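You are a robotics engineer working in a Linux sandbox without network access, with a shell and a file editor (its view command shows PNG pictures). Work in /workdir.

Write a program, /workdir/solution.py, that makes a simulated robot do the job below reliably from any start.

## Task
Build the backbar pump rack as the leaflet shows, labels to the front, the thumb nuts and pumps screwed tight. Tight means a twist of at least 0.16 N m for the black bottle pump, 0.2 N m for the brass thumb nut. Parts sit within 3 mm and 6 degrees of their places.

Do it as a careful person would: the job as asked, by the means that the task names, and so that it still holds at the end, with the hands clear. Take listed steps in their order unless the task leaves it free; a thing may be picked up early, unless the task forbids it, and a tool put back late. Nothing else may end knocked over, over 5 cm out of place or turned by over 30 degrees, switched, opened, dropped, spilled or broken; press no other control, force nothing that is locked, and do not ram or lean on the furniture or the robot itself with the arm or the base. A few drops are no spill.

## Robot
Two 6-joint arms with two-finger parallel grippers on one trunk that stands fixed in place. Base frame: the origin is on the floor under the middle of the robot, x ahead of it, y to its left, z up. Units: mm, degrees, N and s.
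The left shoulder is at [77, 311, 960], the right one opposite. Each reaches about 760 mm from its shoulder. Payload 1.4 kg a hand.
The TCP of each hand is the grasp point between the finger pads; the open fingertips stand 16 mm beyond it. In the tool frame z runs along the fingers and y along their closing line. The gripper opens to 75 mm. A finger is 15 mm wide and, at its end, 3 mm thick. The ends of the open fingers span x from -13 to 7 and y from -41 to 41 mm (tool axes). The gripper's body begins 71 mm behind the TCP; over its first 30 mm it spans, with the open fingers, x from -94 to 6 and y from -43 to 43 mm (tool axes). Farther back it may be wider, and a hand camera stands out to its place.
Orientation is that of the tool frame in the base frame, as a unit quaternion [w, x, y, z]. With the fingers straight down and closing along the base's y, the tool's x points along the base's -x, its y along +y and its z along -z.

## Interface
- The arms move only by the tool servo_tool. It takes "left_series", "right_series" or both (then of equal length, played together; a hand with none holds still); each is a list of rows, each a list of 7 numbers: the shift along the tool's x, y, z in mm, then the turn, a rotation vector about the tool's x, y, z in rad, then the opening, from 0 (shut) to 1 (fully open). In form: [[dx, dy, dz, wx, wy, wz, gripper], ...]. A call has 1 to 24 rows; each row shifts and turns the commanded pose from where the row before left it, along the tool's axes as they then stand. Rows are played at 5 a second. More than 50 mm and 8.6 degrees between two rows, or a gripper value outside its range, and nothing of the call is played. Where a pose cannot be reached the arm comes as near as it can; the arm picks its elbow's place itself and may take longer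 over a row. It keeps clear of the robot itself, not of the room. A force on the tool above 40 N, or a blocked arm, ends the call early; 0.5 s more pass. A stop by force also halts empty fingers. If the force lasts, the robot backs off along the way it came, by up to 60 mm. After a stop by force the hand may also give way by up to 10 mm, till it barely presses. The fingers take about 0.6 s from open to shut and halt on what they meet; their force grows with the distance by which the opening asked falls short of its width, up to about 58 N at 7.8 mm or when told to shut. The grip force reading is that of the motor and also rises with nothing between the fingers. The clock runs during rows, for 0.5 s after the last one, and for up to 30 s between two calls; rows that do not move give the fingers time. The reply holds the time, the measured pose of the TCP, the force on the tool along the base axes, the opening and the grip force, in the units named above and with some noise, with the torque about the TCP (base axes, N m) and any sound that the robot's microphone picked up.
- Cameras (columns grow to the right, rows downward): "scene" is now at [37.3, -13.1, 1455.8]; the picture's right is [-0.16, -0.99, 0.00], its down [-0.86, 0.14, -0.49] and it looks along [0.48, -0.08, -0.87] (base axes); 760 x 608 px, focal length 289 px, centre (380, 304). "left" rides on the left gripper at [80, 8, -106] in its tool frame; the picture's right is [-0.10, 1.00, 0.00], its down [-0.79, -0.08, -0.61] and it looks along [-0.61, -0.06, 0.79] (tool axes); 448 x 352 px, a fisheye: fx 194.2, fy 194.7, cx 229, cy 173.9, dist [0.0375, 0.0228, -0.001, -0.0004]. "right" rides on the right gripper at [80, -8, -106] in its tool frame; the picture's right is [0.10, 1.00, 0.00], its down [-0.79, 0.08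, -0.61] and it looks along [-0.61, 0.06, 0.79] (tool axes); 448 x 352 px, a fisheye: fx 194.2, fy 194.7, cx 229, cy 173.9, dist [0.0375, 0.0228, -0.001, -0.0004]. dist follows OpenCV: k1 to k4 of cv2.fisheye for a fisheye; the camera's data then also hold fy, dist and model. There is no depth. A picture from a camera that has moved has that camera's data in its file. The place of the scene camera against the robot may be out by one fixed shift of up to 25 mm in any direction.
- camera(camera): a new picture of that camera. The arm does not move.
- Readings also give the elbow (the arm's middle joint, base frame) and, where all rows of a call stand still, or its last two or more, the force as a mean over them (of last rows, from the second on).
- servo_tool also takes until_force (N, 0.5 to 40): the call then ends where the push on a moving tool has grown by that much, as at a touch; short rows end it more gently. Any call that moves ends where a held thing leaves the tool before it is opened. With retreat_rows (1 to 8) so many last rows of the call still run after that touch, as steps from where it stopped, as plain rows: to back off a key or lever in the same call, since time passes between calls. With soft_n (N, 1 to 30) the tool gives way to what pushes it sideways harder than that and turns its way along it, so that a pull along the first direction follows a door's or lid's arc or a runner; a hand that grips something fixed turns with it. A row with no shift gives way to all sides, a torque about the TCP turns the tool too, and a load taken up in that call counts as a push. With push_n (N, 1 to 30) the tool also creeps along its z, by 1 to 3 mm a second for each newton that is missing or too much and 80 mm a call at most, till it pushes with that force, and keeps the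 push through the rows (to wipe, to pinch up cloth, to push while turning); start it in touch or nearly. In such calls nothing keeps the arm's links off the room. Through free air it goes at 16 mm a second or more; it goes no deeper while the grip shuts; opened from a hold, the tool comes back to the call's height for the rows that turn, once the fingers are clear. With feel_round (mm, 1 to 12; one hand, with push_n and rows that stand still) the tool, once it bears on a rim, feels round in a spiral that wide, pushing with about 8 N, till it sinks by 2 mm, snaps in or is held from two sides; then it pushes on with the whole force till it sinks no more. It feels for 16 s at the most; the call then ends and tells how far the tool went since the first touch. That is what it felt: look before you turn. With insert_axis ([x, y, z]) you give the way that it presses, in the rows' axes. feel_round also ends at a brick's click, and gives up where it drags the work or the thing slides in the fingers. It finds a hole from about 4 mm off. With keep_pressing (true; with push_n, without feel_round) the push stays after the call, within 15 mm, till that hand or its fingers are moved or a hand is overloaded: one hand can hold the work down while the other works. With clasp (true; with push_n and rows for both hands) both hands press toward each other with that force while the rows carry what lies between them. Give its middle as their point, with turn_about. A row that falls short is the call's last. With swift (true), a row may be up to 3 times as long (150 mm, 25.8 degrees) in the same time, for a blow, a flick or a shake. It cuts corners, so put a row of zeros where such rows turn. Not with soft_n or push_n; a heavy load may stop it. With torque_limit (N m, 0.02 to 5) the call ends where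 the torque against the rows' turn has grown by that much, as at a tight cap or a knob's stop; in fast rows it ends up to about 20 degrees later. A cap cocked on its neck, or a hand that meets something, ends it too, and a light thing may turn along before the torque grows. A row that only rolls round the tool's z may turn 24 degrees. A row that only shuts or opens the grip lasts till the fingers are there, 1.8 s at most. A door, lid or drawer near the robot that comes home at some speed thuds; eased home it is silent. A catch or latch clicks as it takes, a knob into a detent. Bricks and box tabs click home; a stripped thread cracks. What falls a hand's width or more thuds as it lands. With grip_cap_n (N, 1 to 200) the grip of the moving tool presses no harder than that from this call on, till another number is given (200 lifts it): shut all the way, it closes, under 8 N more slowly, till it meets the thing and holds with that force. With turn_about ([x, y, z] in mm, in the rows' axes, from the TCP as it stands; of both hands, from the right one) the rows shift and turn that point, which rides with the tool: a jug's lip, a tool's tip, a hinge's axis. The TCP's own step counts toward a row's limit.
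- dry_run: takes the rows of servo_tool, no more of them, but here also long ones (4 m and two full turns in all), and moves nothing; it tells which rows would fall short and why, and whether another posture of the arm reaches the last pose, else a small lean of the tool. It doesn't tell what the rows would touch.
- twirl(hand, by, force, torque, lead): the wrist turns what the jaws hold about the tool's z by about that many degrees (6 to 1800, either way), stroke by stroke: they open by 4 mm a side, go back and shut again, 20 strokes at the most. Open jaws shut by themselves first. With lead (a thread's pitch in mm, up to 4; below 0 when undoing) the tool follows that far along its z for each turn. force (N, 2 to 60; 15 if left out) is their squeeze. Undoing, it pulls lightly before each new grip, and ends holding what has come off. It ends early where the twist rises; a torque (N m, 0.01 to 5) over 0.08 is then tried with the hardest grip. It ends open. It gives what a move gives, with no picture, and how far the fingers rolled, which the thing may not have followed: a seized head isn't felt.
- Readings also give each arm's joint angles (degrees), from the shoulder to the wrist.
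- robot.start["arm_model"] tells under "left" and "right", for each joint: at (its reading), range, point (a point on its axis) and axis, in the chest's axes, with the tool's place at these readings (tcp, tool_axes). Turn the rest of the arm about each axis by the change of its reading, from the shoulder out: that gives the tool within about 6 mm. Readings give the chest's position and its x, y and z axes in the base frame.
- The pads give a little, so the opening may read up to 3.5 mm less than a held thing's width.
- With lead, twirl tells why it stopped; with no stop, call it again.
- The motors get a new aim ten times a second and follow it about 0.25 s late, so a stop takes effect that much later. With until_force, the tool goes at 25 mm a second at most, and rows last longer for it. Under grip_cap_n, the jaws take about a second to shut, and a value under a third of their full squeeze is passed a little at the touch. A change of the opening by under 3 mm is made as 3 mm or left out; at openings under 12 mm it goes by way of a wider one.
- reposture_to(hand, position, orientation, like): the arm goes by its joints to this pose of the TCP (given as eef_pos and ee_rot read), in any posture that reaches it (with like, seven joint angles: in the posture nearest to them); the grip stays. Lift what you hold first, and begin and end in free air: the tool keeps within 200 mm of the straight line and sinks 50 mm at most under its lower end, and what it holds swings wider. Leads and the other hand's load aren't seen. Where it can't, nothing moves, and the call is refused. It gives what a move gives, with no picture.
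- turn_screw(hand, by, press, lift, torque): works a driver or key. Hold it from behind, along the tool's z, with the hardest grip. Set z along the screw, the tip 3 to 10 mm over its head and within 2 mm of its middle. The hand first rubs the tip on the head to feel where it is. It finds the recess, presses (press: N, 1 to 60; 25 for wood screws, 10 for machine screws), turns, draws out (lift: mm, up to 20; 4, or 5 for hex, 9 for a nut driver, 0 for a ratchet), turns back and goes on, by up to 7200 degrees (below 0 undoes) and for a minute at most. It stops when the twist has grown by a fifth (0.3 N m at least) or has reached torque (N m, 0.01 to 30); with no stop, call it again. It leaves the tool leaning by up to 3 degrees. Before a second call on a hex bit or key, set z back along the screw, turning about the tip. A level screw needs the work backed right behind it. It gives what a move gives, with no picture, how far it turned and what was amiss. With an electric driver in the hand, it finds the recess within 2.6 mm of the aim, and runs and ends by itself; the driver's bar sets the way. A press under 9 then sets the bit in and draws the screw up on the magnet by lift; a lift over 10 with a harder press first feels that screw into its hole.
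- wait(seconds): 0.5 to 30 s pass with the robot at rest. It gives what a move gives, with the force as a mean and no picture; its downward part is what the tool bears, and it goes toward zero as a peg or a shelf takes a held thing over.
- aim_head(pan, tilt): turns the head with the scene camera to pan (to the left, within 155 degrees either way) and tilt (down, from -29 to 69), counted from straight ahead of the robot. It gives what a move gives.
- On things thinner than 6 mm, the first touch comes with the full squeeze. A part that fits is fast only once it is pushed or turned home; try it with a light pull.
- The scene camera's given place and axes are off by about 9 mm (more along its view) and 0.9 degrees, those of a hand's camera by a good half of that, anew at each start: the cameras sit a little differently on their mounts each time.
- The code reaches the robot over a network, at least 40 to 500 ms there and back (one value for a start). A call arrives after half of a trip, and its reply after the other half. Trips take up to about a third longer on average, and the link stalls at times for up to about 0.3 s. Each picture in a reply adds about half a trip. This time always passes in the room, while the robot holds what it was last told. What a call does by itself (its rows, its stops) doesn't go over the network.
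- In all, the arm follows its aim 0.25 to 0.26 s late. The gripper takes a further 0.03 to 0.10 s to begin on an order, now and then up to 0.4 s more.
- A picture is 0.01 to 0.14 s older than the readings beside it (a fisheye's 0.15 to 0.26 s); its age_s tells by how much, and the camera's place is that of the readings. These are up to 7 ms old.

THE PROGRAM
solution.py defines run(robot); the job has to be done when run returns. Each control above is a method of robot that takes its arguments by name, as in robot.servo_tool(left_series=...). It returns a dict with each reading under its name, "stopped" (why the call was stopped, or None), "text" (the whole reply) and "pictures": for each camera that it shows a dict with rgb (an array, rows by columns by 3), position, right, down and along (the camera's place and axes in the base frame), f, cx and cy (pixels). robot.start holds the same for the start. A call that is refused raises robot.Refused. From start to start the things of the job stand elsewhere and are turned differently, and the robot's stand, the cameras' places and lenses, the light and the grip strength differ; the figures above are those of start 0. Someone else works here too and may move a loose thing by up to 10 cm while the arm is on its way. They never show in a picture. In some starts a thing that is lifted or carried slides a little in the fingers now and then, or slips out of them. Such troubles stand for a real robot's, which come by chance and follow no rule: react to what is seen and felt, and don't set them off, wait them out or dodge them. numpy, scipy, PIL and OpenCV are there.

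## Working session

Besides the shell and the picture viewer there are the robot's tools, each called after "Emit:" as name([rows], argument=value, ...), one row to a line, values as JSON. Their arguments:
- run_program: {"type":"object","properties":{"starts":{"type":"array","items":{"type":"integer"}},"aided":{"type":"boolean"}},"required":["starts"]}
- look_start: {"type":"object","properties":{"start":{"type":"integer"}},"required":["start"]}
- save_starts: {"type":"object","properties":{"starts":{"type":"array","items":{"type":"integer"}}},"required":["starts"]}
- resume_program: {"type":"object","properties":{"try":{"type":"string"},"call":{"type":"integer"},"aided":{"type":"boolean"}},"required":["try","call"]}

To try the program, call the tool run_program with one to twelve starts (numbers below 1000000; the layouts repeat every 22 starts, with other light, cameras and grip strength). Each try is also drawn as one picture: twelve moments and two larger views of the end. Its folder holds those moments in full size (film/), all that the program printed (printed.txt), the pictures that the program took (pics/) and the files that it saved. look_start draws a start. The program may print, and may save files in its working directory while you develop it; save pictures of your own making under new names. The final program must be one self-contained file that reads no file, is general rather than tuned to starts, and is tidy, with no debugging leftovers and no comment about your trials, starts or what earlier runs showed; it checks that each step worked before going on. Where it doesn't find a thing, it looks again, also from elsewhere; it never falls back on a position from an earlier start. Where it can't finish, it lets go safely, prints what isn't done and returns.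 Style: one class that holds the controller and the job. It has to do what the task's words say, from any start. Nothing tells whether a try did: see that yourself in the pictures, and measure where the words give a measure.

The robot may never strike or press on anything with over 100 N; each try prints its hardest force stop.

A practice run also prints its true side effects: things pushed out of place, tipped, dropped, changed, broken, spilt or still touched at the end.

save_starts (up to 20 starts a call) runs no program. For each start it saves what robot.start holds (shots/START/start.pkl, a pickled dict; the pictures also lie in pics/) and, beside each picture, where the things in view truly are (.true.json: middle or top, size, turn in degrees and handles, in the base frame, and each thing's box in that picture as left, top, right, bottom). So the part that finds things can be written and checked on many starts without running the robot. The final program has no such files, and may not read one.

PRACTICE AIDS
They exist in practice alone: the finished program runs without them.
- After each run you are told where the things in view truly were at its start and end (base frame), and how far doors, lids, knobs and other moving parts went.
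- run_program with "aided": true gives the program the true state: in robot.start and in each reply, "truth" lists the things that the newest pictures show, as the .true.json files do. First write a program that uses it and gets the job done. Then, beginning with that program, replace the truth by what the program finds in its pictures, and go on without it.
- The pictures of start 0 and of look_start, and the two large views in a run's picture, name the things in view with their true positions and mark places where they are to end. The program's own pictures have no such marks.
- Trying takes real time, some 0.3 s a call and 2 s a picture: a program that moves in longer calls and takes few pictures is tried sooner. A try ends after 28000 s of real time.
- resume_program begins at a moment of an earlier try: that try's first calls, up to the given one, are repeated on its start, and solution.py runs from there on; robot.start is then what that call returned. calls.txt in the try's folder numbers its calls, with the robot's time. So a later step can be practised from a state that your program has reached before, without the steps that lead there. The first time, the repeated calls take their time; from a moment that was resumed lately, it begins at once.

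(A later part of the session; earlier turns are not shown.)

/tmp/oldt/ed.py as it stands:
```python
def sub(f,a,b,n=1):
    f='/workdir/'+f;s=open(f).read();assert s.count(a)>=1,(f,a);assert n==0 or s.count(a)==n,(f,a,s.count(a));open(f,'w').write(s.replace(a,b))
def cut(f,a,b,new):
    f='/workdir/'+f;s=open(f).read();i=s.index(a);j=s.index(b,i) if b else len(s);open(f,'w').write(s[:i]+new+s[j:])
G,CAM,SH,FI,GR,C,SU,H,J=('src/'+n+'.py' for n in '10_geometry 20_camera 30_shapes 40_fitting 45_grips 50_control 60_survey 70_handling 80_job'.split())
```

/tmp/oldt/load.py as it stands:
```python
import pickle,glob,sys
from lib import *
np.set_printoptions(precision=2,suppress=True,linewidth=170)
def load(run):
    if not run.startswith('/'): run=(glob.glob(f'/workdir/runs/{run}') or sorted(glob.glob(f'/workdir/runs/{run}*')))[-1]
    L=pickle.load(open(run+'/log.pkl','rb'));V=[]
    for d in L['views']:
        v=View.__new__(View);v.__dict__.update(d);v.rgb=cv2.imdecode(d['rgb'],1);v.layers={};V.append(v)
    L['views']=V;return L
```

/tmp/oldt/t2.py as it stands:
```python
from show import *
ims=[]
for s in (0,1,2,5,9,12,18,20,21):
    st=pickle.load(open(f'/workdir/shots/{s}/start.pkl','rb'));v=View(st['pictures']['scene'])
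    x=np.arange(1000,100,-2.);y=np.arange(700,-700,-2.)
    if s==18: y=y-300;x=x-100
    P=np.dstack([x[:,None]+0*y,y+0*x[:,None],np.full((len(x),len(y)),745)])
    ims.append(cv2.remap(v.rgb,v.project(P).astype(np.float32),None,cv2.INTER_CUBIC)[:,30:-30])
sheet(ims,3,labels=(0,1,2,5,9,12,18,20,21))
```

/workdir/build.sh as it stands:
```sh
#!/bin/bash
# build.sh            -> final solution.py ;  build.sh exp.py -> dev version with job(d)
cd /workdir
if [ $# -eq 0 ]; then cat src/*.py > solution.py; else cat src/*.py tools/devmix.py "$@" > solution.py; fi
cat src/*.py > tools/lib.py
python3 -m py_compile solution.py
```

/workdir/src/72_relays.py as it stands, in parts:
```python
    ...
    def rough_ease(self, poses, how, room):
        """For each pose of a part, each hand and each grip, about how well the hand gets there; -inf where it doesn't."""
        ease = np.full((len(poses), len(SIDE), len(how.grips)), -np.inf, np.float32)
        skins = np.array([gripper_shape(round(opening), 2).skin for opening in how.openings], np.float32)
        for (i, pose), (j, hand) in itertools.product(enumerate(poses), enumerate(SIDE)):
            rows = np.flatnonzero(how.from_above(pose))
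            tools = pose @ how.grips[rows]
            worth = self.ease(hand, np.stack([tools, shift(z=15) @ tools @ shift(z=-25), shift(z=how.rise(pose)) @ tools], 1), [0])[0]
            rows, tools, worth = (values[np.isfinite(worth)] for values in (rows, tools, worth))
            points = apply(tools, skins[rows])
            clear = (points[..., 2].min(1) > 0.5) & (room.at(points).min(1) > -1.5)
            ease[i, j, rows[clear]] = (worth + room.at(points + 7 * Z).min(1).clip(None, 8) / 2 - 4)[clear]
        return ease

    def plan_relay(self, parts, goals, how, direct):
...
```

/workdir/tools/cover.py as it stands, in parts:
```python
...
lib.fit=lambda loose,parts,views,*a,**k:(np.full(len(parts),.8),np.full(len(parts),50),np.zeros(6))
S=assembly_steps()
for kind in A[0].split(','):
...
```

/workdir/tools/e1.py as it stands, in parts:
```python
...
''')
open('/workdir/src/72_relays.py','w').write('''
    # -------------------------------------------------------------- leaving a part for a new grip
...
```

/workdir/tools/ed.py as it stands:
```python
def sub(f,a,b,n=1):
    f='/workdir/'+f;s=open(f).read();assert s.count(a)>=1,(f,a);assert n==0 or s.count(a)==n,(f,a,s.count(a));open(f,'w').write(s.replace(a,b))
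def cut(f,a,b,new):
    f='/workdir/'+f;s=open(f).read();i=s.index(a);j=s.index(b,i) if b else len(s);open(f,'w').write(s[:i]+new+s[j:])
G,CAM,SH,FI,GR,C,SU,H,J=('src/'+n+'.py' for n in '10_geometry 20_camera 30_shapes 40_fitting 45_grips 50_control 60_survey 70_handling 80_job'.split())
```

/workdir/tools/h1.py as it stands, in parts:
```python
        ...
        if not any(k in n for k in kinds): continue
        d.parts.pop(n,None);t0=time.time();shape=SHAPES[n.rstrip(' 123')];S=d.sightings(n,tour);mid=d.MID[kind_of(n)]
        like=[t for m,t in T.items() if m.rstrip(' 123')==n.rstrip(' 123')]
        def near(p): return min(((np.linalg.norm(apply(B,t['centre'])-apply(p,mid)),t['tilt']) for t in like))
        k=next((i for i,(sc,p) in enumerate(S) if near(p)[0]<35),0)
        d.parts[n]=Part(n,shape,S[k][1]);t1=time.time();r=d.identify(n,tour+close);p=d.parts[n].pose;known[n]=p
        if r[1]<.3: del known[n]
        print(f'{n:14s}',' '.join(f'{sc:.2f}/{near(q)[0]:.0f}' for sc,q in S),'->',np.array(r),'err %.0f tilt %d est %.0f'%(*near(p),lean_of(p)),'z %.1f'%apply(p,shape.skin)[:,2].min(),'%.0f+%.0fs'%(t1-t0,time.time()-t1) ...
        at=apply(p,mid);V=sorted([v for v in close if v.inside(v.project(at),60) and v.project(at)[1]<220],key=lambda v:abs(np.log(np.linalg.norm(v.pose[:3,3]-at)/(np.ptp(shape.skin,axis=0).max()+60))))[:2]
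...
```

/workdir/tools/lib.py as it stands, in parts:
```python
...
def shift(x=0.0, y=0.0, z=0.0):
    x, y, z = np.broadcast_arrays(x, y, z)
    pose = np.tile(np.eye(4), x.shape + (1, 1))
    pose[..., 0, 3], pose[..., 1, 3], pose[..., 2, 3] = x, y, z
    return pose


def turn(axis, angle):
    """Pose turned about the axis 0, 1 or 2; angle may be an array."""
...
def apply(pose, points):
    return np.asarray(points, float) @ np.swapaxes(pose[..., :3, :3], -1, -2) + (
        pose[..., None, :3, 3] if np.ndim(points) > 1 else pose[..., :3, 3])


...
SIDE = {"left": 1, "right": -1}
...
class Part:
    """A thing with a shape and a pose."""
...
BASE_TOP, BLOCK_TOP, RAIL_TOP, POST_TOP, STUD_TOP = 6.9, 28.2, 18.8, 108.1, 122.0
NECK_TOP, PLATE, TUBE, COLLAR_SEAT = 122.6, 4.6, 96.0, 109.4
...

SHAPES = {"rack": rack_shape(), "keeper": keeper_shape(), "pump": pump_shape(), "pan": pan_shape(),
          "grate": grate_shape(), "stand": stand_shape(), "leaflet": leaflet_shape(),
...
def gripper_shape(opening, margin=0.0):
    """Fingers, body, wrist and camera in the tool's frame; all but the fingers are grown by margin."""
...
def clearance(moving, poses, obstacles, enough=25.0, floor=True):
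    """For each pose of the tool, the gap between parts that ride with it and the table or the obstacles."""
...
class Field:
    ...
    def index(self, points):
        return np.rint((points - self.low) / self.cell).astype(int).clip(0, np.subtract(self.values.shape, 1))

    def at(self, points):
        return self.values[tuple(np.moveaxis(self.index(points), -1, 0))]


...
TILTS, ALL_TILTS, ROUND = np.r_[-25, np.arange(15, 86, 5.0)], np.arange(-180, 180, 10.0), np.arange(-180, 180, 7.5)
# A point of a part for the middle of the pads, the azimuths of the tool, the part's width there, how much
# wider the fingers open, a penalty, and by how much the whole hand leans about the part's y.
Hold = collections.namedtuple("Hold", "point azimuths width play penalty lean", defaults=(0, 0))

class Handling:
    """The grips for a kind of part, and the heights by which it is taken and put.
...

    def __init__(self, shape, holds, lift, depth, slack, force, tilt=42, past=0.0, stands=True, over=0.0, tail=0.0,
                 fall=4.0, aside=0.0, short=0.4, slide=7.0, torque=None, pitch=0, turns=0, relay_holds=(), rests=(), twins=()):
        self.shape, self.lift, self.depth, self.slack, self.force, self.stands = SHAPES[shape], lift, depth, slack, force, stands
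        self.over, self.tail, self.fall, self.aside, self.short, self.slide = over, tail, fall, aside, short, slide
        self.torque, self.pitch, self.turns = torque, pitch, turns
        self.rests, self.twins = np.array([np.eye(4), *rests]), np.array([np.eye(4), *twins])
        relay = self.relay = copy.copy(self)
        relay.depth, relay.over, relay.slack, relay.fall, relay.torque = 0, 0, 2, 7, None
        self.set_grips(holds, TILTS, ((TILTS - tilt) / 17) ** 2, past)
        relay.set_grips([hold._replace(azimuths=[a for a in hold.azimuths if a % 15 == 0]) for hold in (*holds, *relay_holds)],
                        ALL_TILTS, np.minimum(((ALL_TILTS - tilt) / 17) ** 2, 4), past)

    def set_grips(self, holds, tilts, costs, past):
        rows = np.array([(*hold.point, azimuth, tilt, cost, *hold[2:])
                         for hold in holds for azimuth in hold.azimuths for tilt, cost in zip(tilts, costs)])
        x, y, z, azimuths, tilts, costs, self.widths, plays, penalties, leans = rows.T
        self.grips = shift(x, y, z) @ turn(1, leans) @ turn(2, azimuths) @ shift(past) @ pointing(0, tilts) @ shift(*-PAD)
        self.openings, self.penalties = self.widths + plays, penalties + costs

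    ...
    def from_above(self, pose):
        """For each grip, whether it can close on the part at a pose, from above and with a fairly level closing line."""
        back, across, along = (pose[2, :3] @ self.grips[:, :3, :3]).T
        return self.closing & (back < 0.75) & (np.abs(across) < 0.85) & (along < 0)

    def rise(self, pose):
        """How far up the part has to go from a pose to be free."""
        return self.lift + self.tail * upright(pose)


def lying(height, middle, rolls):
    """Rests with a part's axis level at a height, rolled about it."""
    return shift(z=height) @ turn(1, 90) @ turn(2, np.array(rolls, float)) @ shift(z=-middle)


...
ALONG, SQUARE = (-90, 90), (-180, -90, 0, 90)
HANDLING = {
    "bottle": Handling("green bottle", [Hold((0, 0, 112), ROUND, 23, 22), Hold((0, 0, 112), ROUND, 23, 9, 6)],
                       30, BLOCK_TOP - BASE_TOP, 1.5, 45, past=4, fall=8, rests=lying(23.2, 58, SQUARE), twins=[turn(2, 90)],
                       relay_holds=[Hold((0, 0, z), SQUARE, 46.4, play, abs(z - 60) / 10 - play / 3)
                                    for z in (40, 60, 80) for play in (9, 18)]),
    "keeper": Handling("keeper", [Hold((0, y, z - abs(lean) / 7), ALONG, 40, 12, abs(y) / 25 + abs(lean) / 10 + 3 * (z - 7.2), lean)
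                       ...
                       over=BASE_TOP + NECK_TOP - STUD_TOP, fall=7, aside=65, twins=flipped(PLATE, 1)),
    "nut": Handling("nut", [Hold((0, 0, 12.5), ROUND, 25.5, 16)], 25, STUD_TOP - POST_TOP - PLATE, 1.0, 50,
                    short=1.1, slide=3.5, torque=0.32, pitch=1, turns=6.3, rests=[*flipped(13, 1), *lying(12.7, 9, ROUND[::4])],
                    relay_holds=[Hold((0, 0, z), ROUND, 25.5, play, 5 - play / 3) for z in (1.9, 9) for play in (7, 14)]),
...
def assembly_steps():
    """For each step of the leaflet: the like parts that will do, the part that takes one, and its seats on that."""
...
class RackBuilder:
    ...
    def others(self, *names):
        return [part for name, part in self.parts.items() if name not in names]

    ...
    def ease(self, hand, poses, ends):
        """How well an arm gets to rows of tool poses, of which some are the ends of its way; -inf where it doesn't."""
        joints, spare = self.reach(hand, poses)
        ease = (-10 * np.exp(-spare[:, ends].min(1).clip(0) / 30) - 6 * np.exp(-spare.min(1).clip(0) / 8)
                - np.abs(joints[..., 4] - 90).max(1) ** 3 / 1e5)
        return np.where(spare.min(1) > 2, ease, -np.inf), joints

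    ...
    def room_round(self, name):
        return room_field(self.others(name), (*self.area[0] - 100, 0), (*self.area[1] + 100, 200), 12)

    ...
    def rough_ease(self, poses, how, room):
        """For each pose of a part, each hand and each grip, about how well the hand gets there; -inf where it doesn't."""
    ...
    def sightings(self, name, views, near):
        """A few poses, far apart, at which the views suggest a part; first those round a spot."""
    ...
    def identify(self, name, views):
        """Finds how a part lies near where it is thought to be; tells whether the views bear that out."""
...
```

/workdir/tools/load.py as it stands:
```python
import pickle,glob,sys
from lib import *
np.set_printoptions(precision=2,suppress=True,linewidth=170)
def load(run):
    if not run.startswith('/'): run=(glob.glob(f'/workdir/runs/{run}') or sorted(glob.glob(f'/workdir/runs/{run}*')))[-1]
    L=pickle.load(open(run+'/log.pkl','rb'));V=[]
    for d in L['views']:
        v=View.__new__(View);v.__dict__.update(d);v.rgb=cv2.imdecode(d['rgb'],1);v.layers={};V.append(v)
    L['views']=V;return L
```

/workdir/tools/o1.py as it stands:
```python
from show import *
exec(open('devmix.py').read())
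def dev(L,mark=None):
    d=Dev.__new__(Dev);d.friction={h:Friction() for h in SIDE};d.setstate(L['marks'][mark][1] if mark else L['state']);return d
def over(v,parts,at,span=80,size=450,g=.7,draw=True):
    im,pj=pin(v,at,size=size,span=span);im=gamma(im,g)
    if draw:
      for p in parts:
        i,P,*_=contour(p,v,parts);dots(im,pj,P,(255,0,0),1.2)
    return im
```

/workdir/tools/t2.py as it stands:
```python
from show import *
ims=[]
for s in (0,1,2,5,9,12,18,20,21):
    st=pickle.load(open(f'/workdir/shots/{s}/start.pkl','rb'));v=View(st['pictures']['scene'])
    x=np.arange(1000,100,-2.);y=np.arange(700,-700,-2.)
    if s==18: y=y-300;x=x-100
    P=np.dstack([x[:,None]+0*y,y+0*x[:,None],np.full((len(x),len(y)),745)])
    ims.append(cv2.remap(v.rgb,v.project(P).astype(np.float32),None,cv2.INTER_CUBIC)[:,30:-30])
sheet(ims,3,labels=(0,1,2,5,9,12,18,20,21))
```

```bash
cd /workdir/tools; cat > t1.py <<'E'
from load import *
for s,key in ((32,'purple'),(41,'purple'),(35,'thumb')):
    L=load(f'036_start{s}');B=L['state'][0]['base']['left'];seen=set()
    for v in L['views']:
        for t in v.truth or []:
            if key in t['name'] and 'tag' not in t['name']:
                k=(t['name'],tuple(np.round(np.array(t['centre'])/4)),t['tilt']//5)
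                if k not in seen: seen.add(k);print(s,v.call,t['name'],apply(B,t['centre']).round(),t['yaw'],t['tilt'])
E
python3 t1.py | head -70
```

```text
32 7 purple backbar bottle [226. 306.  73.] 41.0 0
32 57 purple backbar bottle [220. 307.  90.] 41.0 2
32 64 purple backbar bottle [133. 398.  35.] 16.0 90
41 7 purple backbar bottle [-141.  204.   61.] -84.0 0
41 57 purple backbar bottle [-144.  203.   91.] -83.0 1
41 64 purple backbar bottle [-10. 169.  30.] 90.0 94
41 425 purple backbar bottle [-13. 168.  30.] 90.0 94
35 7 brass thumb nut [-185. -241.    9.] 2.0 0
35 7 brass thumb nut [-131. -282.    9.] -88.0 0
35 203 brass thumb nut [-187. -238.   28.] 3.0 1
35 205 brass thumb nut [ 33. 127. 154.] 123.0 0
35 208 brass thumb nut [ 29. 132. 138.] 123.0 0
35 222 brass thumb nut [ 32. 132. 131.] 79.0 0
35 267 brass thumb nut [ 32. 132. 127.] 5.0 0
35 292 brass thumb nut [ 32. 133. 125.] 66.0 0
35 323 brass thumb nut [-131. -284.   35.] -86.0 1
35 330 brass thumb nut [ -70. -206.   12.] -21.0 27
35 444 brass thumb nut [ -72. -206.   34.] -21.0 28
35 446 brass thumb nut [  33. -112.  155.] -7.0 30
35 450 brass thumb nut [ -72. -205.   37.] -19.0 38
35 462 brass thumb nut [ -62. -204.   12.] -19.0 31
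```

```bash
cd /workdir; cat v/cov_nut.txt; grep -c . v/mock_old.txt; grep "plan nut" v/mock_old.txt | awk '{print $7,$8}' | tr -d '[' | awk '{print $1}' | sort -n | head -8; grep -i "relay" v/mock_old.txt | head -30; head -20 v/mock_old.txt
```

```text
642
2.8
2.8
2.9
2.9
3.1
3.3
4.2
4.5
6 12 plan purple bottle left [ 8.3 10.  67.8 76.6] 13.0 55.0 23.0
built purple bottle 55 24
24 55 plan orange bottle left [ 7.5 10.  56.2 62.5] -14.0 60.0 23.0
built orange bottle 102 43
43 102 plan green bottle left [ 2.8 10.  35.5 40.8] -12.5 65.0 23.0
60 142 plan green bottle right [ 8.  10.  55.6 65.8] 75.0 50.0 23.0
built green bottle 189 80
80 189 plan keeper right [-5.6  6.8 18.  27.5] 16.1 51.6 40.0
built keeper 239 99
99 239 plan nut 1 left [ 5.6  8.9 39.7 40.9] -108.0 45.0 25.5
built nut 1 509 225
225 509 plan nut 2 right [ 7.8  8.9 64.4 70.7] 9.5 45.0 25.5
built nut 2 749 323
323 749 plan pump 1 left [ 3.1  8.8 21.8 47.5] -15.0 70.0 32.0
built pump 1 931 400
400 931 plan pump 2 left [ 5.3  8.7 19.8 54.5] -7.5 60.0 32.0
built pump 2 1141 502
502 1141 plan pump 3 left [ 5.7  8.8 16.7 58.4] -7.5 50.0 32.0
built pump 3 1339 599
599 1339 plan pan right [ 0.9  3.1 57.7 60.1] 3.0 45.0 2.5
```

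```bash
cd /workdir; pkill -f cover.py; cat v/cov_nut.txt; cd tools; python3 - <<'E'
from ed import *
R='src/72_relays.py'
cut(R,"        skins = np.array([gripper_shape(round(opening), 2).skin for opening","        return ease\n",
'''        skins = apply(how.grips, np.array([gripper_shape(round(opening), 2).skin for opening in how.openings])).astype(np.float32)
        above_table = {}
        for (i, pose), (j, hand) in itertools.product(enumerate(poses), enumerate(SIDE)):
            rest = pose[2].round(3).tobytes()
            if rest not in above_table:
                above_table[rest] = np.flatnonzero(how.from_above(pose) & ((skins @ pose[2, :3]).min(1) + pose[2, 3] > 0.5))
            rows = above_table[rest]
            tools = pose @ how.grips[rows]
            worth = self.ease(hand, np.stack([tools, shift(z=15) @ tools @ shift(z=-25), shift(z=how.rise(pose)) @ tools], 1), [0])[0]
            rows, worth = rows[np.isfinite(worth)], worth[np.isfinite(worth)]
            points = apply(pose, skins[rows])
            clear = room.at(points).min(1) > -1.5
            ease[i, j, rows[clear]] = (worth + room.at(points + 7 * Z).min(1).clip(None, 8) / 2 - 4)[clear]
''')
sub(GR,'''25, STUD_TOP - POST_TOP - PLATE, 1.0, 50,
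''','''25, STUD_TOP - POST_TOP - PLATE, 1.0, 50, stands=False,
''')
E
cd ..; ./build.sh; cd tools; (OMP_NUM_THREADS=1 timeout 500 python3 cover.py nut 5 0 > ../v/cov_nut.txt 2>&1 &) ;  OMP_NUM_THREADS=1 timeout 200 python3 cover.py pan,grate 8 0; cat ../v/cov_nut.txt
```

```text
pan 0 L 18 k 9 [  41. -250.] lean 0 axis [0. 0.] ['r2'] ok 1s
pan 1 L 10 k 9 [-106. -174.] lean 0 axis [0. 0.] ['r0'] ok 1s
pan 2 L 18 k 9 [ -27. -322.] lean 0 axis [0. 0.] ['r2'] ok 0s
pan 3 L 17 k 9 [-114. -234.] lean 0 axis [0. 0.] ['r1'] ok 1s
pan 4 L 15 k 9 [ 161. -274.] lean 0 axis [0. 0.] ['r1'] ok 0s
pan 5 L 14 k 9 [-23. -70.] lean 0 axis [0. 0.] ['l1'] ok 1s
pan 6 L 9 k 9 [ -11. -281.] lean 0 axis [0. 0.] ['r2'] ok 0s
pan 7 L 20 k 9 [  55. -229.] lean 0 axis [0. 0.] ['r0'] ok 0s
== pan 8 of 8
grate 0 L 18 k 10 [  20. -285.] lean 0 axis [0. 0.] ['r9'] ok 0s
grate 1 L 10 k 10 [  13. -225.] lean 0 axis [0. 0.] ['r7'] ok 0s
grate 2 L 18 k 10 [ -26. -405.] lean 0 axis [0. 0.] ['r7'] ok 0s
grate 3 L 17 k 10 [ -27. -249.] lean 0 axis [0. 0.] ['r8'] ok 0s
grate 4 L 15 k 10 [ -57. -329.] lean 0 axis [0. 0.] ['r7'] ok 0s
grate 5 L 14 k 10 [ -46. -188.] lean 0 axis [0. 0.] ['r7'] ok 0s
grate 6 L 9 k 10 [ -90. -254.] lean 0 axis [0. 0.] ['r8'] ok 0s
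grate 7 L 20 k 10 [  33. -259.] lean 0 axis [0. 0.] ['r6'] ok 0s
== grate 8 of 8
```

```bash
cd /workdir/tools; sed 's/^S=assembly_steps()/S=assembly_steps();import cProfile,pstats,signal;PR=cProfile.Profile();PR.enable()\ndef stop(*a): PR.disable();pstats.Stats(PR).sort_stats("cumtime").print_stats(18);sys.exit()\nsignal.signal(signal.SIGALRM,stop);signal.alarm(60)/' cover.py > t2.py; OMP_NUM_THREADS=1 python3 t2.py nut 1 0 | cut -c1-150; cat ../v/cov_nut.txt; nproc; uptime
```

```text
nut 0 L 18 k 5 [-170. -319.] lean 180 axis [-0. -0.] ['r1>90', 'r7'] ok 22s
== nut 1 of 1
nut 0 L 18 k 5 [-170. -319.] lean 180 axis [-0. -0.] ['r1>90', 'r7'] ok 22s
nut 1 L 10 k 5 [-134. -293.] lean 90 axis [ 1.  -0.1] ['r4'] ok 0s
2
 01:53:11 up 11:53,  0 users,  load average: 1.33, 0.58, 0.61
```

```bash
cd /workdir/tools; OMP_NUM_THREADS=1 timeout 100 python3 cover.py nut 8 5; cat ../v/cov_nut.txt
```

```text
nut 5 L 14 k 5 [ -46. -224.] lean 180 axis [0. 0.] ['r-2>90', 'r8'] ok 22s
nut 6 L 9 k 5 [ -80. -191.] lean 180 axis [-0. -0.] ['r1>90', 'r8'] ok 19s
nut 7 L 20 k 5 [  -2. -199.] lean 90 axis [-0.  1.] ['r3>90', 'r8'] ok 19s
nut 8 L 15 k 4 [ -42. -190.] lean 180 axis [-0. -0.] ['l-3>90', 'l7'] ok 24s
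nut 9 L 9 k 5 [ -25. -244.] lean 90 axis [ 0.1 -1. ] ['r-8'] ok 1s
nut 0 L 18 k 5 [-170. -319.] lean 180 axis [-0. -0.] ['r1>90', 'r7'] ok 22s
nut 1 L 10 k 5 [-134. -293.] lean 90 axis [ 1.  -0.1] ['r4'] ok 0s
nut 2 L 18 k 4 [-111. -280.] lean 180 axis [-0.  0.] ['r1>90', 'r8'] ok 18s
nut 3 L 17 k 4 [-27.  43.] lean 180 axis [-0.  0.] ['l-1>90', 'l7'] ok 20s
nut 4 L 15 k 5 [-159. -250.] lean 90 axis [-0.9  0.4] ['r-2'] ok 1s
== nut 5 of 5
```

```bash
cd /workdir/tools; (OMP_NUM_THREADS=1 timeout 400 python3 cover.py pump 16 0 > ../v/cov_pump.txt 2>&1 &) ; OMP_NUM_THREADS=1 timeout 400 python3 cover.py bottle 24 0 | cut -c1-260; cat ../v/cov_pump.txt | cut -c1-260
```

```text
bottle 0 L 18 k 1 [113. 222.] lean 90 axis [0.4 0.9] [] FAIL | l r=884 best -247 {} free 0 | r r=611 best 38 {'rack+purple bottle': 5, 'rack+stand+purple bottle': 2, 'rack+leaflet+purple bottle': 1} free 0 10s
bottle 1 L 10 k 1 [-140.  237.] lean 90 axis [ 1.  -0.1] ['l4>90', 'r13>0', 'r9'] ok 25s
bottle 2 L 18 k 0 [  1. 187.] lean 90 axis [ 0.2 -1. ] ['r-8>90', 'r14>0', 'r10'] ok 17s
bottle 3 L 17 k 0 [ 68. 174.] lean 90 axis [1.  0.2] [] FAIL | l r=507 best 89 {'rack': 22} free 0 | r r=640 best 3 {'rack': 2} free 0 9s
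bottle 4 L 15 k 2 [126. 242.] lean 90 axis [0.7 0.7] [] FAIL | l r=503 best 97 {'rack+stand': 13, 'stand': 4, 'stand+pump 3': 3} free 0 | r r=754 best -96 {} free 0 14s
bottle 5 L 14 k 2 [-200.  213.] lean 90 axis [0.3 1. ] ['l3>0', 'r9'] ok 11s
bottle 6 L 9 k 1 [-180.  340.] lean 90 axis [-0.3 -1. ] ['l8>0', 'r9'] ok 11s
bottle 7 L 20 k 1 [  1. 372.] lean 90 axis [-0.7  0.7] ['l12>0', 'l10'] ok 16s
bottle 8 L 15 k 0 [-152.  353.] lean 90 axis [-0.7 -0.7] ['l-5>0', 'l10'] ok 14s
bottle 9 L 9 k 2 [ 40. 182.] lean 90 axis [1. 0.] ['l0>90', 'r5>0', 'r9'] ok 28s
bottle 10 L 17 k 2 [-170.  310.] lean 90 axis [0.6 0.8] ['l6>0', 'r9'] ok 11s
bottle 11 L 2 k 0 [143. 273.] lean 90 axis [0.2 1. ] [] FAIL | l r=601 best 84 {'stand+pump 3': 12, 'pump 3': 2} free 0 | r r=798 best -143 {} free 0 9s
bottle 12 L 13 k 0 [ 80. 186.] lean 90 axis [ 0.7 -0.7] [] FAIL | l r=506 best 116 {'stand+pump 2': 10, 'stand+pump 2+pump 3': 10, 'stand': 2} free 0 | r r=738 best -37 {} free 0 11s
bottle 13 L 19 k 2 [ 47. 376.] lean 90 axis [0.9 0.5] [] FAIL | l r=489 best 136 {'stand': 14, 'stand+pump 1+pump 2': 6, 'stand+pump 1': 4} free 2 | r r=890 best -221 {} free 0 15s
bottle 14 L 3 k 2 [122. 230.] lean 90 axis [-0.7 -0.7] [] FAIL | l r=626 best 113 {'rack+purple bottle': 30, 'rack': 6, 'stand+pump 3': 5} free 0 | r r=858 best -42 {} free 0 20s
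bottle 15 L 20 k 2 [103.  82.] lean 90 axis [0. 1.] [] FAIL | l r=590 best 68 {'rack+stand+purple bottle+pump 3': 8, 'rack+stand+pump 3': 6, 'stand+pump 3': 5} free 0 | r r=717 best -92 {} free 0 18s
bottle 16 L 11 k 1 [-164.  261.] lean 90 axis [-0.2  1. ] ['l9>0', 'l9'] ok 8s
bottle 17 L 16 k 2 [-117.  220.] lean 90 axis [ 0.9 -0.5] ['l4>0', 'l9'] ok 16s
bottle 18 L 19 k 1 [ 40. 194.] lean 90 axis [-0.3 -1. ] ['l-9>0', 'l10'] ok 14s
bottle 19 L 12 k 1 [ 50. 174.] lean 90 axis [-0.9  0.4] ['l2>90', 'l9>0', 'l9'] ok 30s
bottle 20 L 19 k 0 [-118.  213.] lean 90 axis [0.8 0.6] ['l0>90', 'l9>0', 'l10'] ok 24s
bottle 21 L 6 k 2 [ 20. 380.] lean 90 axis [1.  0.1] ['l7>90', 'l9>0', 'l9'] ok 25s
bottle 22 L 16 k 1 [ 80. 215.] lean 90 axis [-0.9 -0.5] ['l4>0', 'l9'] ok 12s
bottle 23 L 0 k 2 [ 52. 201.] lean 90 axis [-0.9 -0.5] ['r-2>0', 'r9'] ok 13s
== bottle 16 of 24
pump 0 L 18 k 7 [ -8. 248.] lean 90 axis [-0.8 -0.6] [] FAIL | l r=780 best -74 {} free 0 | r r=593 best 108 {'stand': 11, 'stand+pump 3': 9, 'stand+holder': 2} free 0 4s
pump 1 L 10 k 7 [-15. 226.] lean 90 axis [ 1.  -0.1] ['r-1>90', 'l3>0', 'r6'] ok 8s
pump 2 L 18 k 6 [-39. 252.] lean 90 axis [-0.6 -0.8] [] FAIL | l r=752 best -45 {} free 0 | r r=579 best 109 {'stand+pump 2': 13, 'stand+pump 2+pump 3': 9, 'stand': 4} free 0 9s
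pump 3 L 17 k 6 [-178.  223.] lean 90 axis [ 0.5 -0.9] ['l-2>0', 'l4'] ok 3s
pump 4 L 15 k 8 [-21. 218.] lean 90 axis [ 0.9 -0.4] ['l-2>90', 'l5>0', 'l9'] ok 13s
pump 5 L 14 k 8 [ 40. 256.] lean 90 axis [ 0.6 -0.8] ['l-10>90', 'l4>0', 'l8'] ok 9s
pump 6 L 9 k 7 [ -0. 224.] lean 90 axis [-0.4 -0.9] ['l4>0', 'r6'] ok 3s
pump 7 L 20 k 7 [-55. 116.] lean 90 axis [0.3 1. ] ['l-8>0', 'l8'] ok 4s
pump 8 L 15 k 6 [-94. 242.] lean 90 axis [-0.8 -0.5] ['l-5>0', 'l7'] ok 5s
pump 9 L 9 k 8 [ 79. 207.] lean 90 axis [ 0.6 -0.8] [] FAIL | l r=581 best 116 {'stand': 48, 'rack+stand+keeper+nut 1': 4, 'stand+keeper+nut 1': 2} free 0 | r r=689 best 27 {'rack+stand+purple bottle+keeper+nut 1': 4, 'rack+stand+keeper+nut 1': 4, 'stand': 3} 
pump 10 L 17 k 8 [ 63. 243.] lean 90 axis [ 0.2 -1. ] ['l-7>90', 'l8>0', 'l8'] ok 10s
pump 11 L 2 k 6 [-27. 216.] lean 90 axis [0.6 0.8] ['l-2>90', 'l4>0', 'l6'] ok 9s
pump 12 L 13 k 6 [-29. 221.] lean 90 axis [ 0.7 -0.7] ['l-2>90', 'l4>0', 'l6'] ok 7s
pump 13 L 19 k 8 [-36. 187.] lean 90 axis [-1.  -0.2] ['l4>0', 'l9'] ok 3s
pump 14 L 3 k 8 [ 65. 201.] lean 90 axis [1. 0.] ['l-2>90', 'l8>0', 'l8'] ok 8s
pump 15 L 20 k 8 [ 77. 187.] lean 90 axis [0. 1.] ['l-12>90', 'l-3>0', 'l8'] ok 15s
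== pump 13 of 16
```

```bash
cd /workdir/tools; cat cover2.py; cat p1.py
```

```text
"""cover.py KINDS N [seed] [move]: planner coverage for randomly fallen parts (move: with the mock's arms)"""
import sys;A=sys.argv[1:];sys.argv=['',0,'plan,TROUBLE,relay' if len(A)>3 else '']
exec(open('mock.py').read())
import collections,time
MOVE=len(A)>3
STEPS={'bottle':(0,1,2),'keeper':(3,),'nut':(4,5),'pump':(6,7,8),'pan':(9,),'grate':(10,),'tag':(11,12,13)}
class P(M):
    def take(s,plan):
        s.hops.append('%s%d'%(plan.hand[0],round(plan.worth)))
        if MOVE: return super().take(plan)
        h=s.held[plan.hand]=s.parts.pop(plan.name)
    def set_down(s,hand,pose):
        s.hops[-1]+='>%d'%lean_of(pose)
        if MOVE: return super().set_down(hand,pose)
        h=s.held[hand];h.pose=pose;s.parts[h.name]=h;s.held[hand]=None
    def inspect(s,*a): return super().inspect(*a) if MOVE else True
lib.fit=lambda loose,parts,views,*a,**k:(np.full(len(parts),.8),np.full(len(parts),50),np.zeros(6))
S=assembly_steps()
for kind in A[0].split(','):
  ok=0
  for i in range(int(A[1])):
    seed=i+int(A[2]);rng=np.random.default_rng(seed);R=Fake(rng);d=R.d=P(R);d.L=int(rng.integers(22));d.survey();d.hops=[];k=rng.choice(STEPS[kind])
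    for names,host,seats in S[:k]:
        n=next(n for n in names if n not in d.built);p=d.parts[n];p.host,p.seat,p.to_go,p.how=host,seats[0],0,HANDLING[kind_of(n)];p.pose=d.place_of(p);d.built.append(n)
    names,host,seats=S[k];names=[n for n in names if n not in d.built];part=d.parts[names[0]];how=HANDLING[kind]
    a,b=part.pose[:3,3],(d.parts[host].pose@seats[0])[:3,3]
    rests=how.rests[[1,1,5]] if kind=='nut' else how.rests[len(how.rests)>1:]
    if kind=='tag': rests=[how.rests[1]]*4+[shift(z=2.3)@turn(1,-90)@shift(z=-18),np.eye(4)]
    rest=rests[rng.integers(len(rests))]
    for _ in range(3000):
        at=a+(b-a)*rng.random()+rng.normal(size=3)*{'tag':15}.get(kind,45)
        pose=flat_pose(*at[:2],rng.choice([0,BASE_TOP]),rng.normal()*15 if kind=='tag' else rng.uniform(0,360))@rest
        on=abs(at[0])<55 and abs(at[1])<135
        if on!=(apply(pose,part.shape.skin)[:,2].min()>3): continue
        if np.all((at[:2]>d.area[0])&(at[:2]<d.area[1])) and clearance([Part('l',part.shape,np.eye(4))],[shift(z=1)@pose],d.others(part.name),floor=False)[0]>.3: break
    else: print('no pose');continue
    part.pose=pose;t=time.time();rel=how.relay;room=d.room_round(part.name);res=[]
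    own=room_field([part],pose[:3,3]-150,pose[:3,3]+150,8)
    for sk in ([(0,0)],[(15,0),(-15,0),(0,15),(0,-15)],[(15,15),(15,-15),(-15,15),(-15,-15)],[(x,z) for x in (-15,0,15) for z in (-30,30)]+[(x,z) for z in (-15,0,15) for x in (-30,30)]):
        n=0;best=-99
        for x,z in sk:
            r=copy.copy(rel);r.grips=rel.grips@shift(*PAD)@turn(0,x)@turn(2,z)@shift(*-PAD)
            skew=np.hypot(x,z);r.openings=np.minimum(rel.openings+rel.widths*(1/np.cos(np.radians(skew))-1)+np.radians(skew)*20,75)
            e=d.rough_ease([pose],r,room)[0]
            for j,g in np.argwhere(np.isfinite(e)):
                G=Part('g',gripper_shape(round(r.openings[g]),2),np.eye(4));T=pose@r.grips[g]
                if clearance([G],[T,shift(z=15)@T@shift(z=-25)],d.others(part.name)).min()>.5 and clearance([G],[T],[part],floor=False)[0]>1: n+=1;best=max(best,e[j,g])
        res.append((n,round(best)))
    print(kind,seed,'L',d.L,at[:2].round(),'axis',pose[:2,2].round(1),res,flush=True)
from s5 import *
from lay import things
def layout(s):
    T=things(s);P=sorted([t for t in T if 'bottle pump' in t['name']],key=lambda t:t['centre'][0])
    F=flat_pose(*P[1]['centre'][:2],740,P[0]['yaw']+90)@shift(15.5+5.6,-283.5)
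    d=RackBuilder.__new__(RackBuilder);d.base={h:inverse(F) for h in SIDE};d.zeros={h:np.zeros(6) for h in SIDE};d.held=dict.fromkeys(SIDE)
    d.parts={'rack':Part('rack',SHAPES['rack'],np.eye(4)),'leaflet':Part('leaflet',SHAPES['leaflet'],shift(135)),'stand':Part('stand',SHAPES['stand'],shift(-12.5,283.5))}
    cnt={};d.parts['deck']=Part('deck',SHAPES['deck'],inverse(F))
    for t in T:
        p=inverse(F)@flat_pose(*t['centre'][:2],740,t['yaw']+90);n=t['name'];w=n.split()
        if 'backbar' in n: k,z=w[0]+' bottle',0
        elif 'name tag' in n: k,z=w[0]+' tag',5
        elif 'keeper' in n: k,z='keeper',14
        elif 'pump' in n and 'bottle' in n: k,z='pump',103;p=p@shift(5.6)
        elif w[-1] in('pan','grate','nut','holder'): k,z=w[-1],0
        else: continue
        name=k
        if k in('pump','nut'): cnt[k]=cnt.get(k,0)+1;name=f'{k} {cnt[k]}'
        d.parts[name]=Part(name,SHAPES[k],p@shift(z=z))
    d.parts['rest']=Part('rest',SHAPES['rest'],d.parts['keeper'].pose@shift(z=-14))
    return d,F
def steps():
    two=lambda *p:[shift(*p),shift(*p)@turn(2,180)]
    ys=(72,0,-72)
    return ([(f'{c} bottle',two(42,y,BASE_TOP)) for c,y in zip(COLOURS,ys)]+[('keeper',two(42,0,POST_TOP))]
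      +[(f'nut {k+1}',list(shift(42,y,POST_TOP+PLATE)@turn(2,np.arange(0,360,30)))) for k,y in enumerate((123,-123))]
      +[(f'pump {k+1}',list(shift(42,y,115)@turn(2,np.arange(0,360,30)))) for k,y in enumerate(ys)]
      +[('pan',two(PAN_X,0,BASE_TOP)),('grate',two(PAN_X,0,BASE_TOP+2))]+[(f'{c} tag',[shift(SLOT_X,y,BASE_TOP)]) for c,y in zip(COLOURS,ys)])
if __name__=='__main__':
  for s in map(int,sys.argv[1:]):
    d,F=layout(s);out=[];t=time.time()
    for name,goals in steps():
        if name not in d.parts: out.append('?');continue
        try:
            h,g,w,goal=d.plan(name,goals);P=goal@g
            out.append('%s%d/%d(%d,%d)'%(h[0],round(np.degrees(np.arctan2(P[1,2],P[0,2]))),round(180-lean_of(P)),d.report[1],d.report[2])+('y%d'%P[1,3] if name in('keeper','pan') else '')+('w%d'%w if name in ('pan','green tag') else ''))
        except Trouble: out.append('--'+name);goal=goals[0]
        d.parts[name].pose=goal
    print(s,int(F[0,3]),' '.join(out),round(time.time()-t),flush=True)
```

```bash
cd /workdir/tools; python3 -c "import mujoco" ; python3 -c "import pybullet"; python3 - <<'E'
s=open('cover2.py').read()
i=s.index("    part.pose=pose;t=time.time()")
s=s[:i]+'''    part.pose=pose;room=d.room_round(part.name);res=[]
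    for r in VAR[kind]:
        e=d.rough_ease([pose],r,room)[0];n=0
        if np.isfinite(e).any():
            for j,g in np.argwhere(np.isfinite(e)):
                G=Part('g',gripper_shape(round(r.openings[g]),2),np.eye(4));T=pose@r.grips[g]
                if clearance([G],[T,shift(z=15)@T@shift(z=-25)],d.others(part.name)).min()>.5: n+=1
                if n>2: break
        res.append(n)
    TOT.append(res)
    if not res[0]: print(kind,seed,'L',d.L,'k',k,apply(pose,[0,0,55])[:2].round(),'axis',pose[:2,2].round(1),res,flush=True)
  print((np.maximum.accumulate(TOT,1)>0).mean(0),(np.array(TOT)>0).mean(0))
'''
s=s.replace("S=assembly_steps()","""S=assembly_steps();TOT=[]
def var(kind,holds,past=0):
    r=copy.copy(HANDLING[kind].relay);r.__dict__.pop('closing',None);r.set_grips(holds,ALL_TILTS,0*ALL_TILTS,past);return r
exec(open('var.py').read())""")
open('cover3.py','w').write(s)
open('var.py','w').write('''
VAR={'bottle':[HANDLING['bottle'].relay,
 var('bottle',[Hold((0,0,z),SQUARE,46.4,9) for z in (20,40,60,80)],4),
 var('bottle',[Hold((0,0,z),SQUARE,46.4,9) for z in (20,40,60,80)],-13),
 var('bottle',[Hold((0,0,112),ROUND[::2],23,9)],-3),
 ]}
''')
E
OMP_NUM_THREADS=1 timeout 500 python3 cover3.py bottle 80 0 | cut -c1-200
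```

```text
bottle 0 L 18 k 1 [111. 219.] axis [0.4 0.9] [0, 0, 0, 0]
bottle 3 L 17 k 0 [ 65. 174.] axis [1.  0.2] [0, 0, 0, 0]
bottle 4 L 15 k 2 [124. 240.] axis [0.7 0.7] [0, 0, 0, 0]
bottle 11 L 2 k 0 [142. 270.] axis [0.2 1. ] [0, 0, 0, 0]
bottle 12 L 13 k 0 [ 78. 188.] axis [ 0.7 -0.7] [0, 0, 0, 0]
bottle 13 L 19 k 2 [ 44. 374.] axis [0.9 0.5] [0, 0, 2, 0]
bottle 14 L 3 k 2 [124. 232.] axis [-0.7 -0.7] [0, 0, 0, 0]
bottle 15 L 20 k 2 [103.  79.] axis [0. 1.] [0, 0, 0, 1]
bottle 25 L 11 k 0 [180. 324.] axis [ 0.6 -0.8] [0, 0, 2, 0]
bottle 27 L 0 k 2 [140. 380.] axis [ 0.6 -0.8] [0, 0, 0, 0]
bottle 33 L 19 k 1 [102. 119.] axis [0. 1.] [0, 0, 0, 0]
bottle 37 L 3 k 2 [ 75. 230.] axis [ 1. -0.] [0, 0, 0, 0]
bottle 44 L 14 k 0 [-71. 201.] axis [0.6 0.8] [0, 1, 0, 0]
bottle 58 L 11 k 0 [ 90. 171.] axis [ 0.3 -1. ] [0, 0, 0, 1]
bottle 59 L 17 k 1 [133. 285.] axis [ 0.2 -1. ] [0, 0, 0, 0]
bottle 66 L 20 k 2 [100. 199.] axis [-0.3 -0.9] [0, 0, 0, 0]
bottle 67 L 17 k 1 [ 76. 207.] axis [-0.5  0.8] [0, 0, 0, 0]
bottle 72 L 20 k 2 [176. 309.] axis [-0.4 -0.9] [0, 0, 0, 1]
bottle 73 L 18 k 1 [ 46. 214.] axis [-0.9  0.5] [0, 0, 0, 1]
bottle 75 L 14 k 0 [  2. 182.] axis [ 0.9 -0.5] [0, 0, 0, 0]
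bottle 78 L 16 k 1 [ 79. 197.] axis [-0.6  0.8] [0, 0, 0, 0]
[0.74 0.75 0.78 0.82] [0.74 0.62 0.56 0.61]
Traceback (most recent call last):
  File "<string>", line 1, in <module>
    import pybullet
ModuleNotFoundError: No module named 'pybullet'
```

```bash
cd /workdir/tools; python3 - <<'E'
from ed import *
sub(GR,'''# wider the fingers open, a penalty, and by how much the whole hand leans about the part's y.
Hold = collections.namedtuple("Hold", "point azimuths width play penalty lean", defaults=(0, 0))''',
'''# wider the fingers open, a penalty, by how much the whole hand leans about the part's y, and how far the
# pads go past the point.
Hold = collections.namedtuple("Hold", "point azimuths width play penalty lean past", defaults=(0, 0, 0))''')
sub(GR,"tilt=42, past=0.0, stands","tilt=42, stands")
sub(GR,"((TILTS - tilt) / 17) ** 2, past)","((TILTS - tilt) / 17) ** 2)")
sub(GR,"** 2, 4), past)","** 2, 4))")
sub(GR,"def set_grips(self, holds, tilts, costs, past):","def set_grips(self, holds, tilts, costs):")
sub(GR,"plays, penalties, leans = rows.T","plays, penalties, leans, past = rows.T")
cut(GR,'    "bottle": Handling(','    "keeper"','''    "bottle": Handling("green bottle", [Hold((0, 0, 112), ROUND, 23, 22, past=4), Hold((0, 0, 112), ROUND, 23, 9, 6, past=4)],
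                       30, BLOCK_TOP - BASE_TOP, 1.5, 45, fall=8, rests=lying(23.2, 58, SQUARE), twins=[turn(2, 90)],
                       relay_holds=[Hold((0, 0, z), SQUARE, 46.4, play, abs(z - 55) / 8 - play / 3 - past / 3, past=past)
                                    for z in (20, 40, 60, 80) for play, past in ((9, 2), (18, 2), (9, -13))]
                       + [Hold((0, 0, 112), ROUND, 23, 9, 10, past=-3)]),
''')
s=open('h1.py').read()
s=s.replace("S=d.sightings(n,tour);","S=[(0,p) for p in itertools.islice(d.sightings(n,tour,dict(d.drops)[n][:3,3]),4)] or [(0,dict(d.drops)[n])];")
s=s.replace("r=d.identify(n,tour+close);","r=d.identify(n,tour+close);r=(r,*max(d.trials,key=lambda t:t[0]*np.sqrt(max(t[1],0)*t[2]))[:3]);")
s=s.replace("if r[1]<.3:","if not r[0]:").replace("f'{sc:.2f}/{near(q)[0]:.0f}'","f'{near(q)[0]:.0f}'")
open('h1.py','w').write(s)
E
cd ..; ./build.sh; cd tools; export OMP_NUM_THREADS=1; (timeout 560 python3 h1.py 0,1,2,3,4,5 bottle,keeper > ../v/h_a.txt 2>&1 &); timeout 560 python3 h1.py 6,7,8,9,10,11 bottle,keeper; sleep 20; cat ../v/h_a.txt
```

```text
== 6 [-193.11 -385.89  208.8   394.77]
purple bottle  4 73 7 76 -> [  1.     0.54   0.55 206.14] err 1 tilt 90 est 90 z 0.8 10+3s
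orange bottle  5 77 3 81 -> [  1.     0.54   0.42 234.01] err 2 tilt 77 est 77 z 0.0 11+3s
keeper         212 39 196 212 -> [  1.     0.34   0.21 182.83] err 211 tilt 3 est 42 z 3.2 11+3s
== 7 [-197.25 -422.38  198.03  349.15]
purple bottle  2 66 5 51 -> [  1.     0.49   0.49 195.98] err 15 tilt 97 est 79 z 8.8 10+3s
orange bottle  27 39 28 32 -> [  0.     0.27   0.39 125.54] err 27 tilt 85 est 76 z -6.4 10+3s
keeper         328 256 200 324 -> [ 0.    0.17  0.43 95.  ] err 328 tilt 8 est 6 z 4.9 10+4s
== 8 [-170.01 -433.16  156.27  385.04]
purple bottle  27 61 17 52 -> [  1.     0.58   0.53 246.92] err 1 tilt 90 est 90 z 1.6 9+3s
orange bottle  6 93 3 97 -> [  1.     0.56   0.48 256.93] err 2 tilt 0 est 1 z 0.0 10+3s
keeper         322 318 576 544 -> [ 1.    0.37  0.37 87.  ] err 503 tilt 3 est 3 z 0.0 9+3s
== 9 [-188.83 -430.07  120.21  391.47]
purple bottle  13 70 5 70 -> [ 1.    0.48  0.46 79.95] err 26 tilt 90 est 88 z 0.0 9+3s
orange bottle  3 96 4 62 -> [  1.     0.52   0.49 207.5 ] err 2 tilt 90 est 90 z 0.2 9+3s
keeper         7 197 10 315 -> [  1.     0.73   0.42 562.99] err 2 tilt 171 est 9 z 0.0 9+3s
== 10 [-200.06 -424.01  255.71  328.13]
purple bottle  30 64 32 56 -> [  1.     0.59   0.47 283.68] err 1 tilt 90 est 90 z 0.1 9+3s
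orange bottle  23 48 23 45 -> [  1.     0.6    0.43 281.32] err 1 tilt 85 est 85 z 8.1 9+3s
keeper         238 330 200 371 -> [  1.     0.38   0.35 243.39] err 71 tilt 0 est 4 z 8.9 10+3s
== 11 [-179.1  -408.35  221.31  362.2 ]
purple bottle  13 72 14 76 -> [  1.     0.45   0.38 131.15] err 13 tilt 90 est 85 z 0.0 9+3s
orange bottle  8 7 61 -> [  1.     0.46   0.45 209.77] err 1 tilt 90 est 90 z 1.3 9+3s
Traceback (most recent call last):
  File "/workdir/tools/h1.py", line 8, in <module>
    L=load(f'037_start{s}');M=L['marks'];d=dev(L,'toured');d0=dev(L,'surveyed');d.say=lambda *w:None
  File "/workdir/tools/load.py", line 6, in load
    L=pickle.load(open(run+'/log.pkl','rb'));V=[]
EOFError: Ran out of input
```

```bash
cd /workdir; ls -la runs/037_start*/log.pkl; tail -3 runs/037_start0/log.txt; ls v/h*.png; cat tools/o1.py; cat tools/show.py
```

```text
-rw-r--r-- 1 agent agent 36797789 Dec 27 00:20 runs/037_start0/log.pkl
-rw-r--r-- 1 agent agent 27261973 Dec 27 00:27 runs/037_start1/log.pkl
-rw-r--r-- 1 agent agent 32728592 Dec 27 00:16 runs/037_start10/log.pkl
-rw-r--r-- 1 agent agent 30910501 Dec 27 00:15 runs/037_start11/log.pkl
-rw-r--r-- 1 agent agent 51227288 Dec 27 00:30 runs/037_start2/log.pkl
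-rw-r--r-- 1 agent agent 26001218 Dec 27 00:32 runs/037_start3/log.pkl
-rw-r--r-- 1 agent agent 30884400 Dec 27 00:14 runs/037_start4/log.pkl
-rw-r--r-- 1 agent agent 32186195 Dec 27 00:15 runs/037_start5/log.pkl
-rw-r--r-- 1 agent agent 31520608 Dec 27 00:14 runs/037_start6/log.pkl
-rw-r--r-- 1 agent agent 32660859 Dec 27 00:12 runs/037_start7/log.pkl
-rw-r--r-- 1 agent agent 31389603 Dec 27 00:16 runs/037_start8/log.pkl
-rw-r--r-- 1 agent agent 31107267 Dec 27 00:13 runs/037_start9/log.pkl
T the left arm stopped in row 4 (left hand): the held thing left the tool; the commanded pose is now the measured one
MARK dropped call 422
MARK toured call 460
v/h4.png
v/h6.png
v/h7.png
from show import *
exec(open('devmix.py').read())
def dev(L,mark=None):
    d=Dev.__new__(Dev);d.friction={h:Friction() for h in SIDE};d.setstate(L['marks'][mark][1] if mark else L['state']);return d
def over(v,parts,at,span=80,size=450,g=.7,draw=True):
    im,pj=pin(v,at,size=size,span=span);im=gamma(im,g)
    if draw:
      for p in parts:
        i,P,*_=contour(p,v,parts);dots(im,pj,P,(255,0,0),1.2)
    return im
from load import *
def pin(v,at,up=(0,0,1),size=600,span=200,aspect=1.):
    """virtual pinhole view aimed at a world point; returns image and projector"""
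    z=unit(np.array(at,float)-v.pose[:3,3]);x=unit(np.cross(z,up));y=np.cross(z,x);R=np.c_[x,y,z]
    f=size/span*np.linalg.norm(np.array(at)-v.pose[:3,3]);W=int(size*aspect)
    r,c=np.indices((size,W));d=np.dstack([(c-W/2)/f,(r-size/2)/f,np.ones((size,W))])@R.T
    uv=v.project(d+v.pose[:3,3]).astype(np.float32)
    im=cv2.remap(v.rgb,uv[...,0],uv[...,1],cv2.INTER_CUBIC)
    def pj(P):
        L=(np.asarray(P,float)-v.pose[:3,3])@R;return L[...,:2]/np.maximum(L[...,2:],1)*f+[W/2,size/2]
    return im,pj
def lines(im,pj,Ls,col=(255,0,0),t=1):
    for L in Ls: cv2.polylines(im,[(pj(L)*16).round().astype(np.int32)],False,col,t,cv2.LINE_AA,4)
def dots(im,pj,P,col=(255,0,0),r=1):
    for p in pj(P): cv2.circle(im,tuple((p*16).round().astype(int).tolist()),int(16*r),col,-1,cv2.LINE_AA,4)
def boxl(lo,hi,T=np.eye(4)):
    C=np.array(list(itertools.product(*zip(lo,hi))),float)
    return [apply(T,C[[i,j]]) for i in range(8) for j in range(i) if bin(i^j).count('1')==1]
def circ(c,r,T=np.eye(4)):
    a=np.linspace(0,2*np.pi,40);return [apply(T,np.array(c)+r*np.c_[np.cos(a),np.sin(a),0*a])]
def sheet(ims,cols,fn='/workdir/v/a.png',labels=None):
    h=max(i.shape[0] for i in ims);w=max(i.shape[1] for i in ims);W=np.zeros((-(-len(ims)//cols)*h,cols*w,3),np.uint8)
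    for k,i in enumerate(ims):
        W[k//cols*h:k//cols*h+i.shape[0],k%cols*w:k%cols*w+i.shape[1]]=i
        cv2.putText(W,str(labels[k] if labels is not None else k),(k%cols*w+4,k//cols*h+14),0,.5,(255,255,0))
    cv2.imwrite(fn,W[...,::-1])
def gamma(im,g=.55): return (255*(im/255.)**g).astype(np.uint8)
def ortho(V,F,ar,br,scale=4,axes=(0,1,2),level=0,mind=.35,maxd=330,top=8):
    """plane of frame F: picture's up = axes[0], left = axes[1]"""
    a=np.arange(ar[1],ar[0],-1/scale);b=np.arange(br[1],br[0],-1/scale)
    P=np.zeros((len(a),len(b),3));P[...,axes[0]]=a[:,None];P[...,axes[1]]=b[None];P[...,axes[2]]=level
    P=apply(F,P.reshape(-1,3)).reshape(P.shape);S=[];Q=[]
    for v in V:
        d=v.pose[:3,3]-P;dist=np.linalg.norm(d,axis=-1);c=np.abs(d@F[:3,axes[2]])/dist
        uv=v.project(P).astype(np.float32);ok=v.inside(uv)&(c>mind)&(dist<maxd)&(uv[...,1]<140+np.abs(np.abs(uv[...,0]-228)-50)*.6)
        if ok.mean()<.05: continue
        S.append(cv2.remap(v.rgb,uv[...,0],uv[...,1],cv2.INTER_CUBIC));Q.append(np.where(ok,(c/dist)**3*1e6,0))
    S=np.array(S,np.float32);Q=np.array(Q,np.float32)
    im=((S*Q[...,None]).sum(0)/(Q.sum(0)[...,None]+1e-9)).clip(0,255).astype(np.uint8)
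    for k in range(int(np.ceil(ar[0]/10))*10,int(ar[1]),10):
        r=int((ar[1]-k)*scale);im[r,::6]=(255,0,0);cv2.putText(im,str(k),(0,r+3),0,.33,(255,0,255))
    for k in range(int(np.ceil(br[0]/10))*10,int(br[1]),10):
        c=int((br[1]-k)*scale);im[::6,c]=(255,0,0);cv2.putText(im,str(k),(c-10,im.shape[0]-3),0,.3,(255,0,255))
    return im
```

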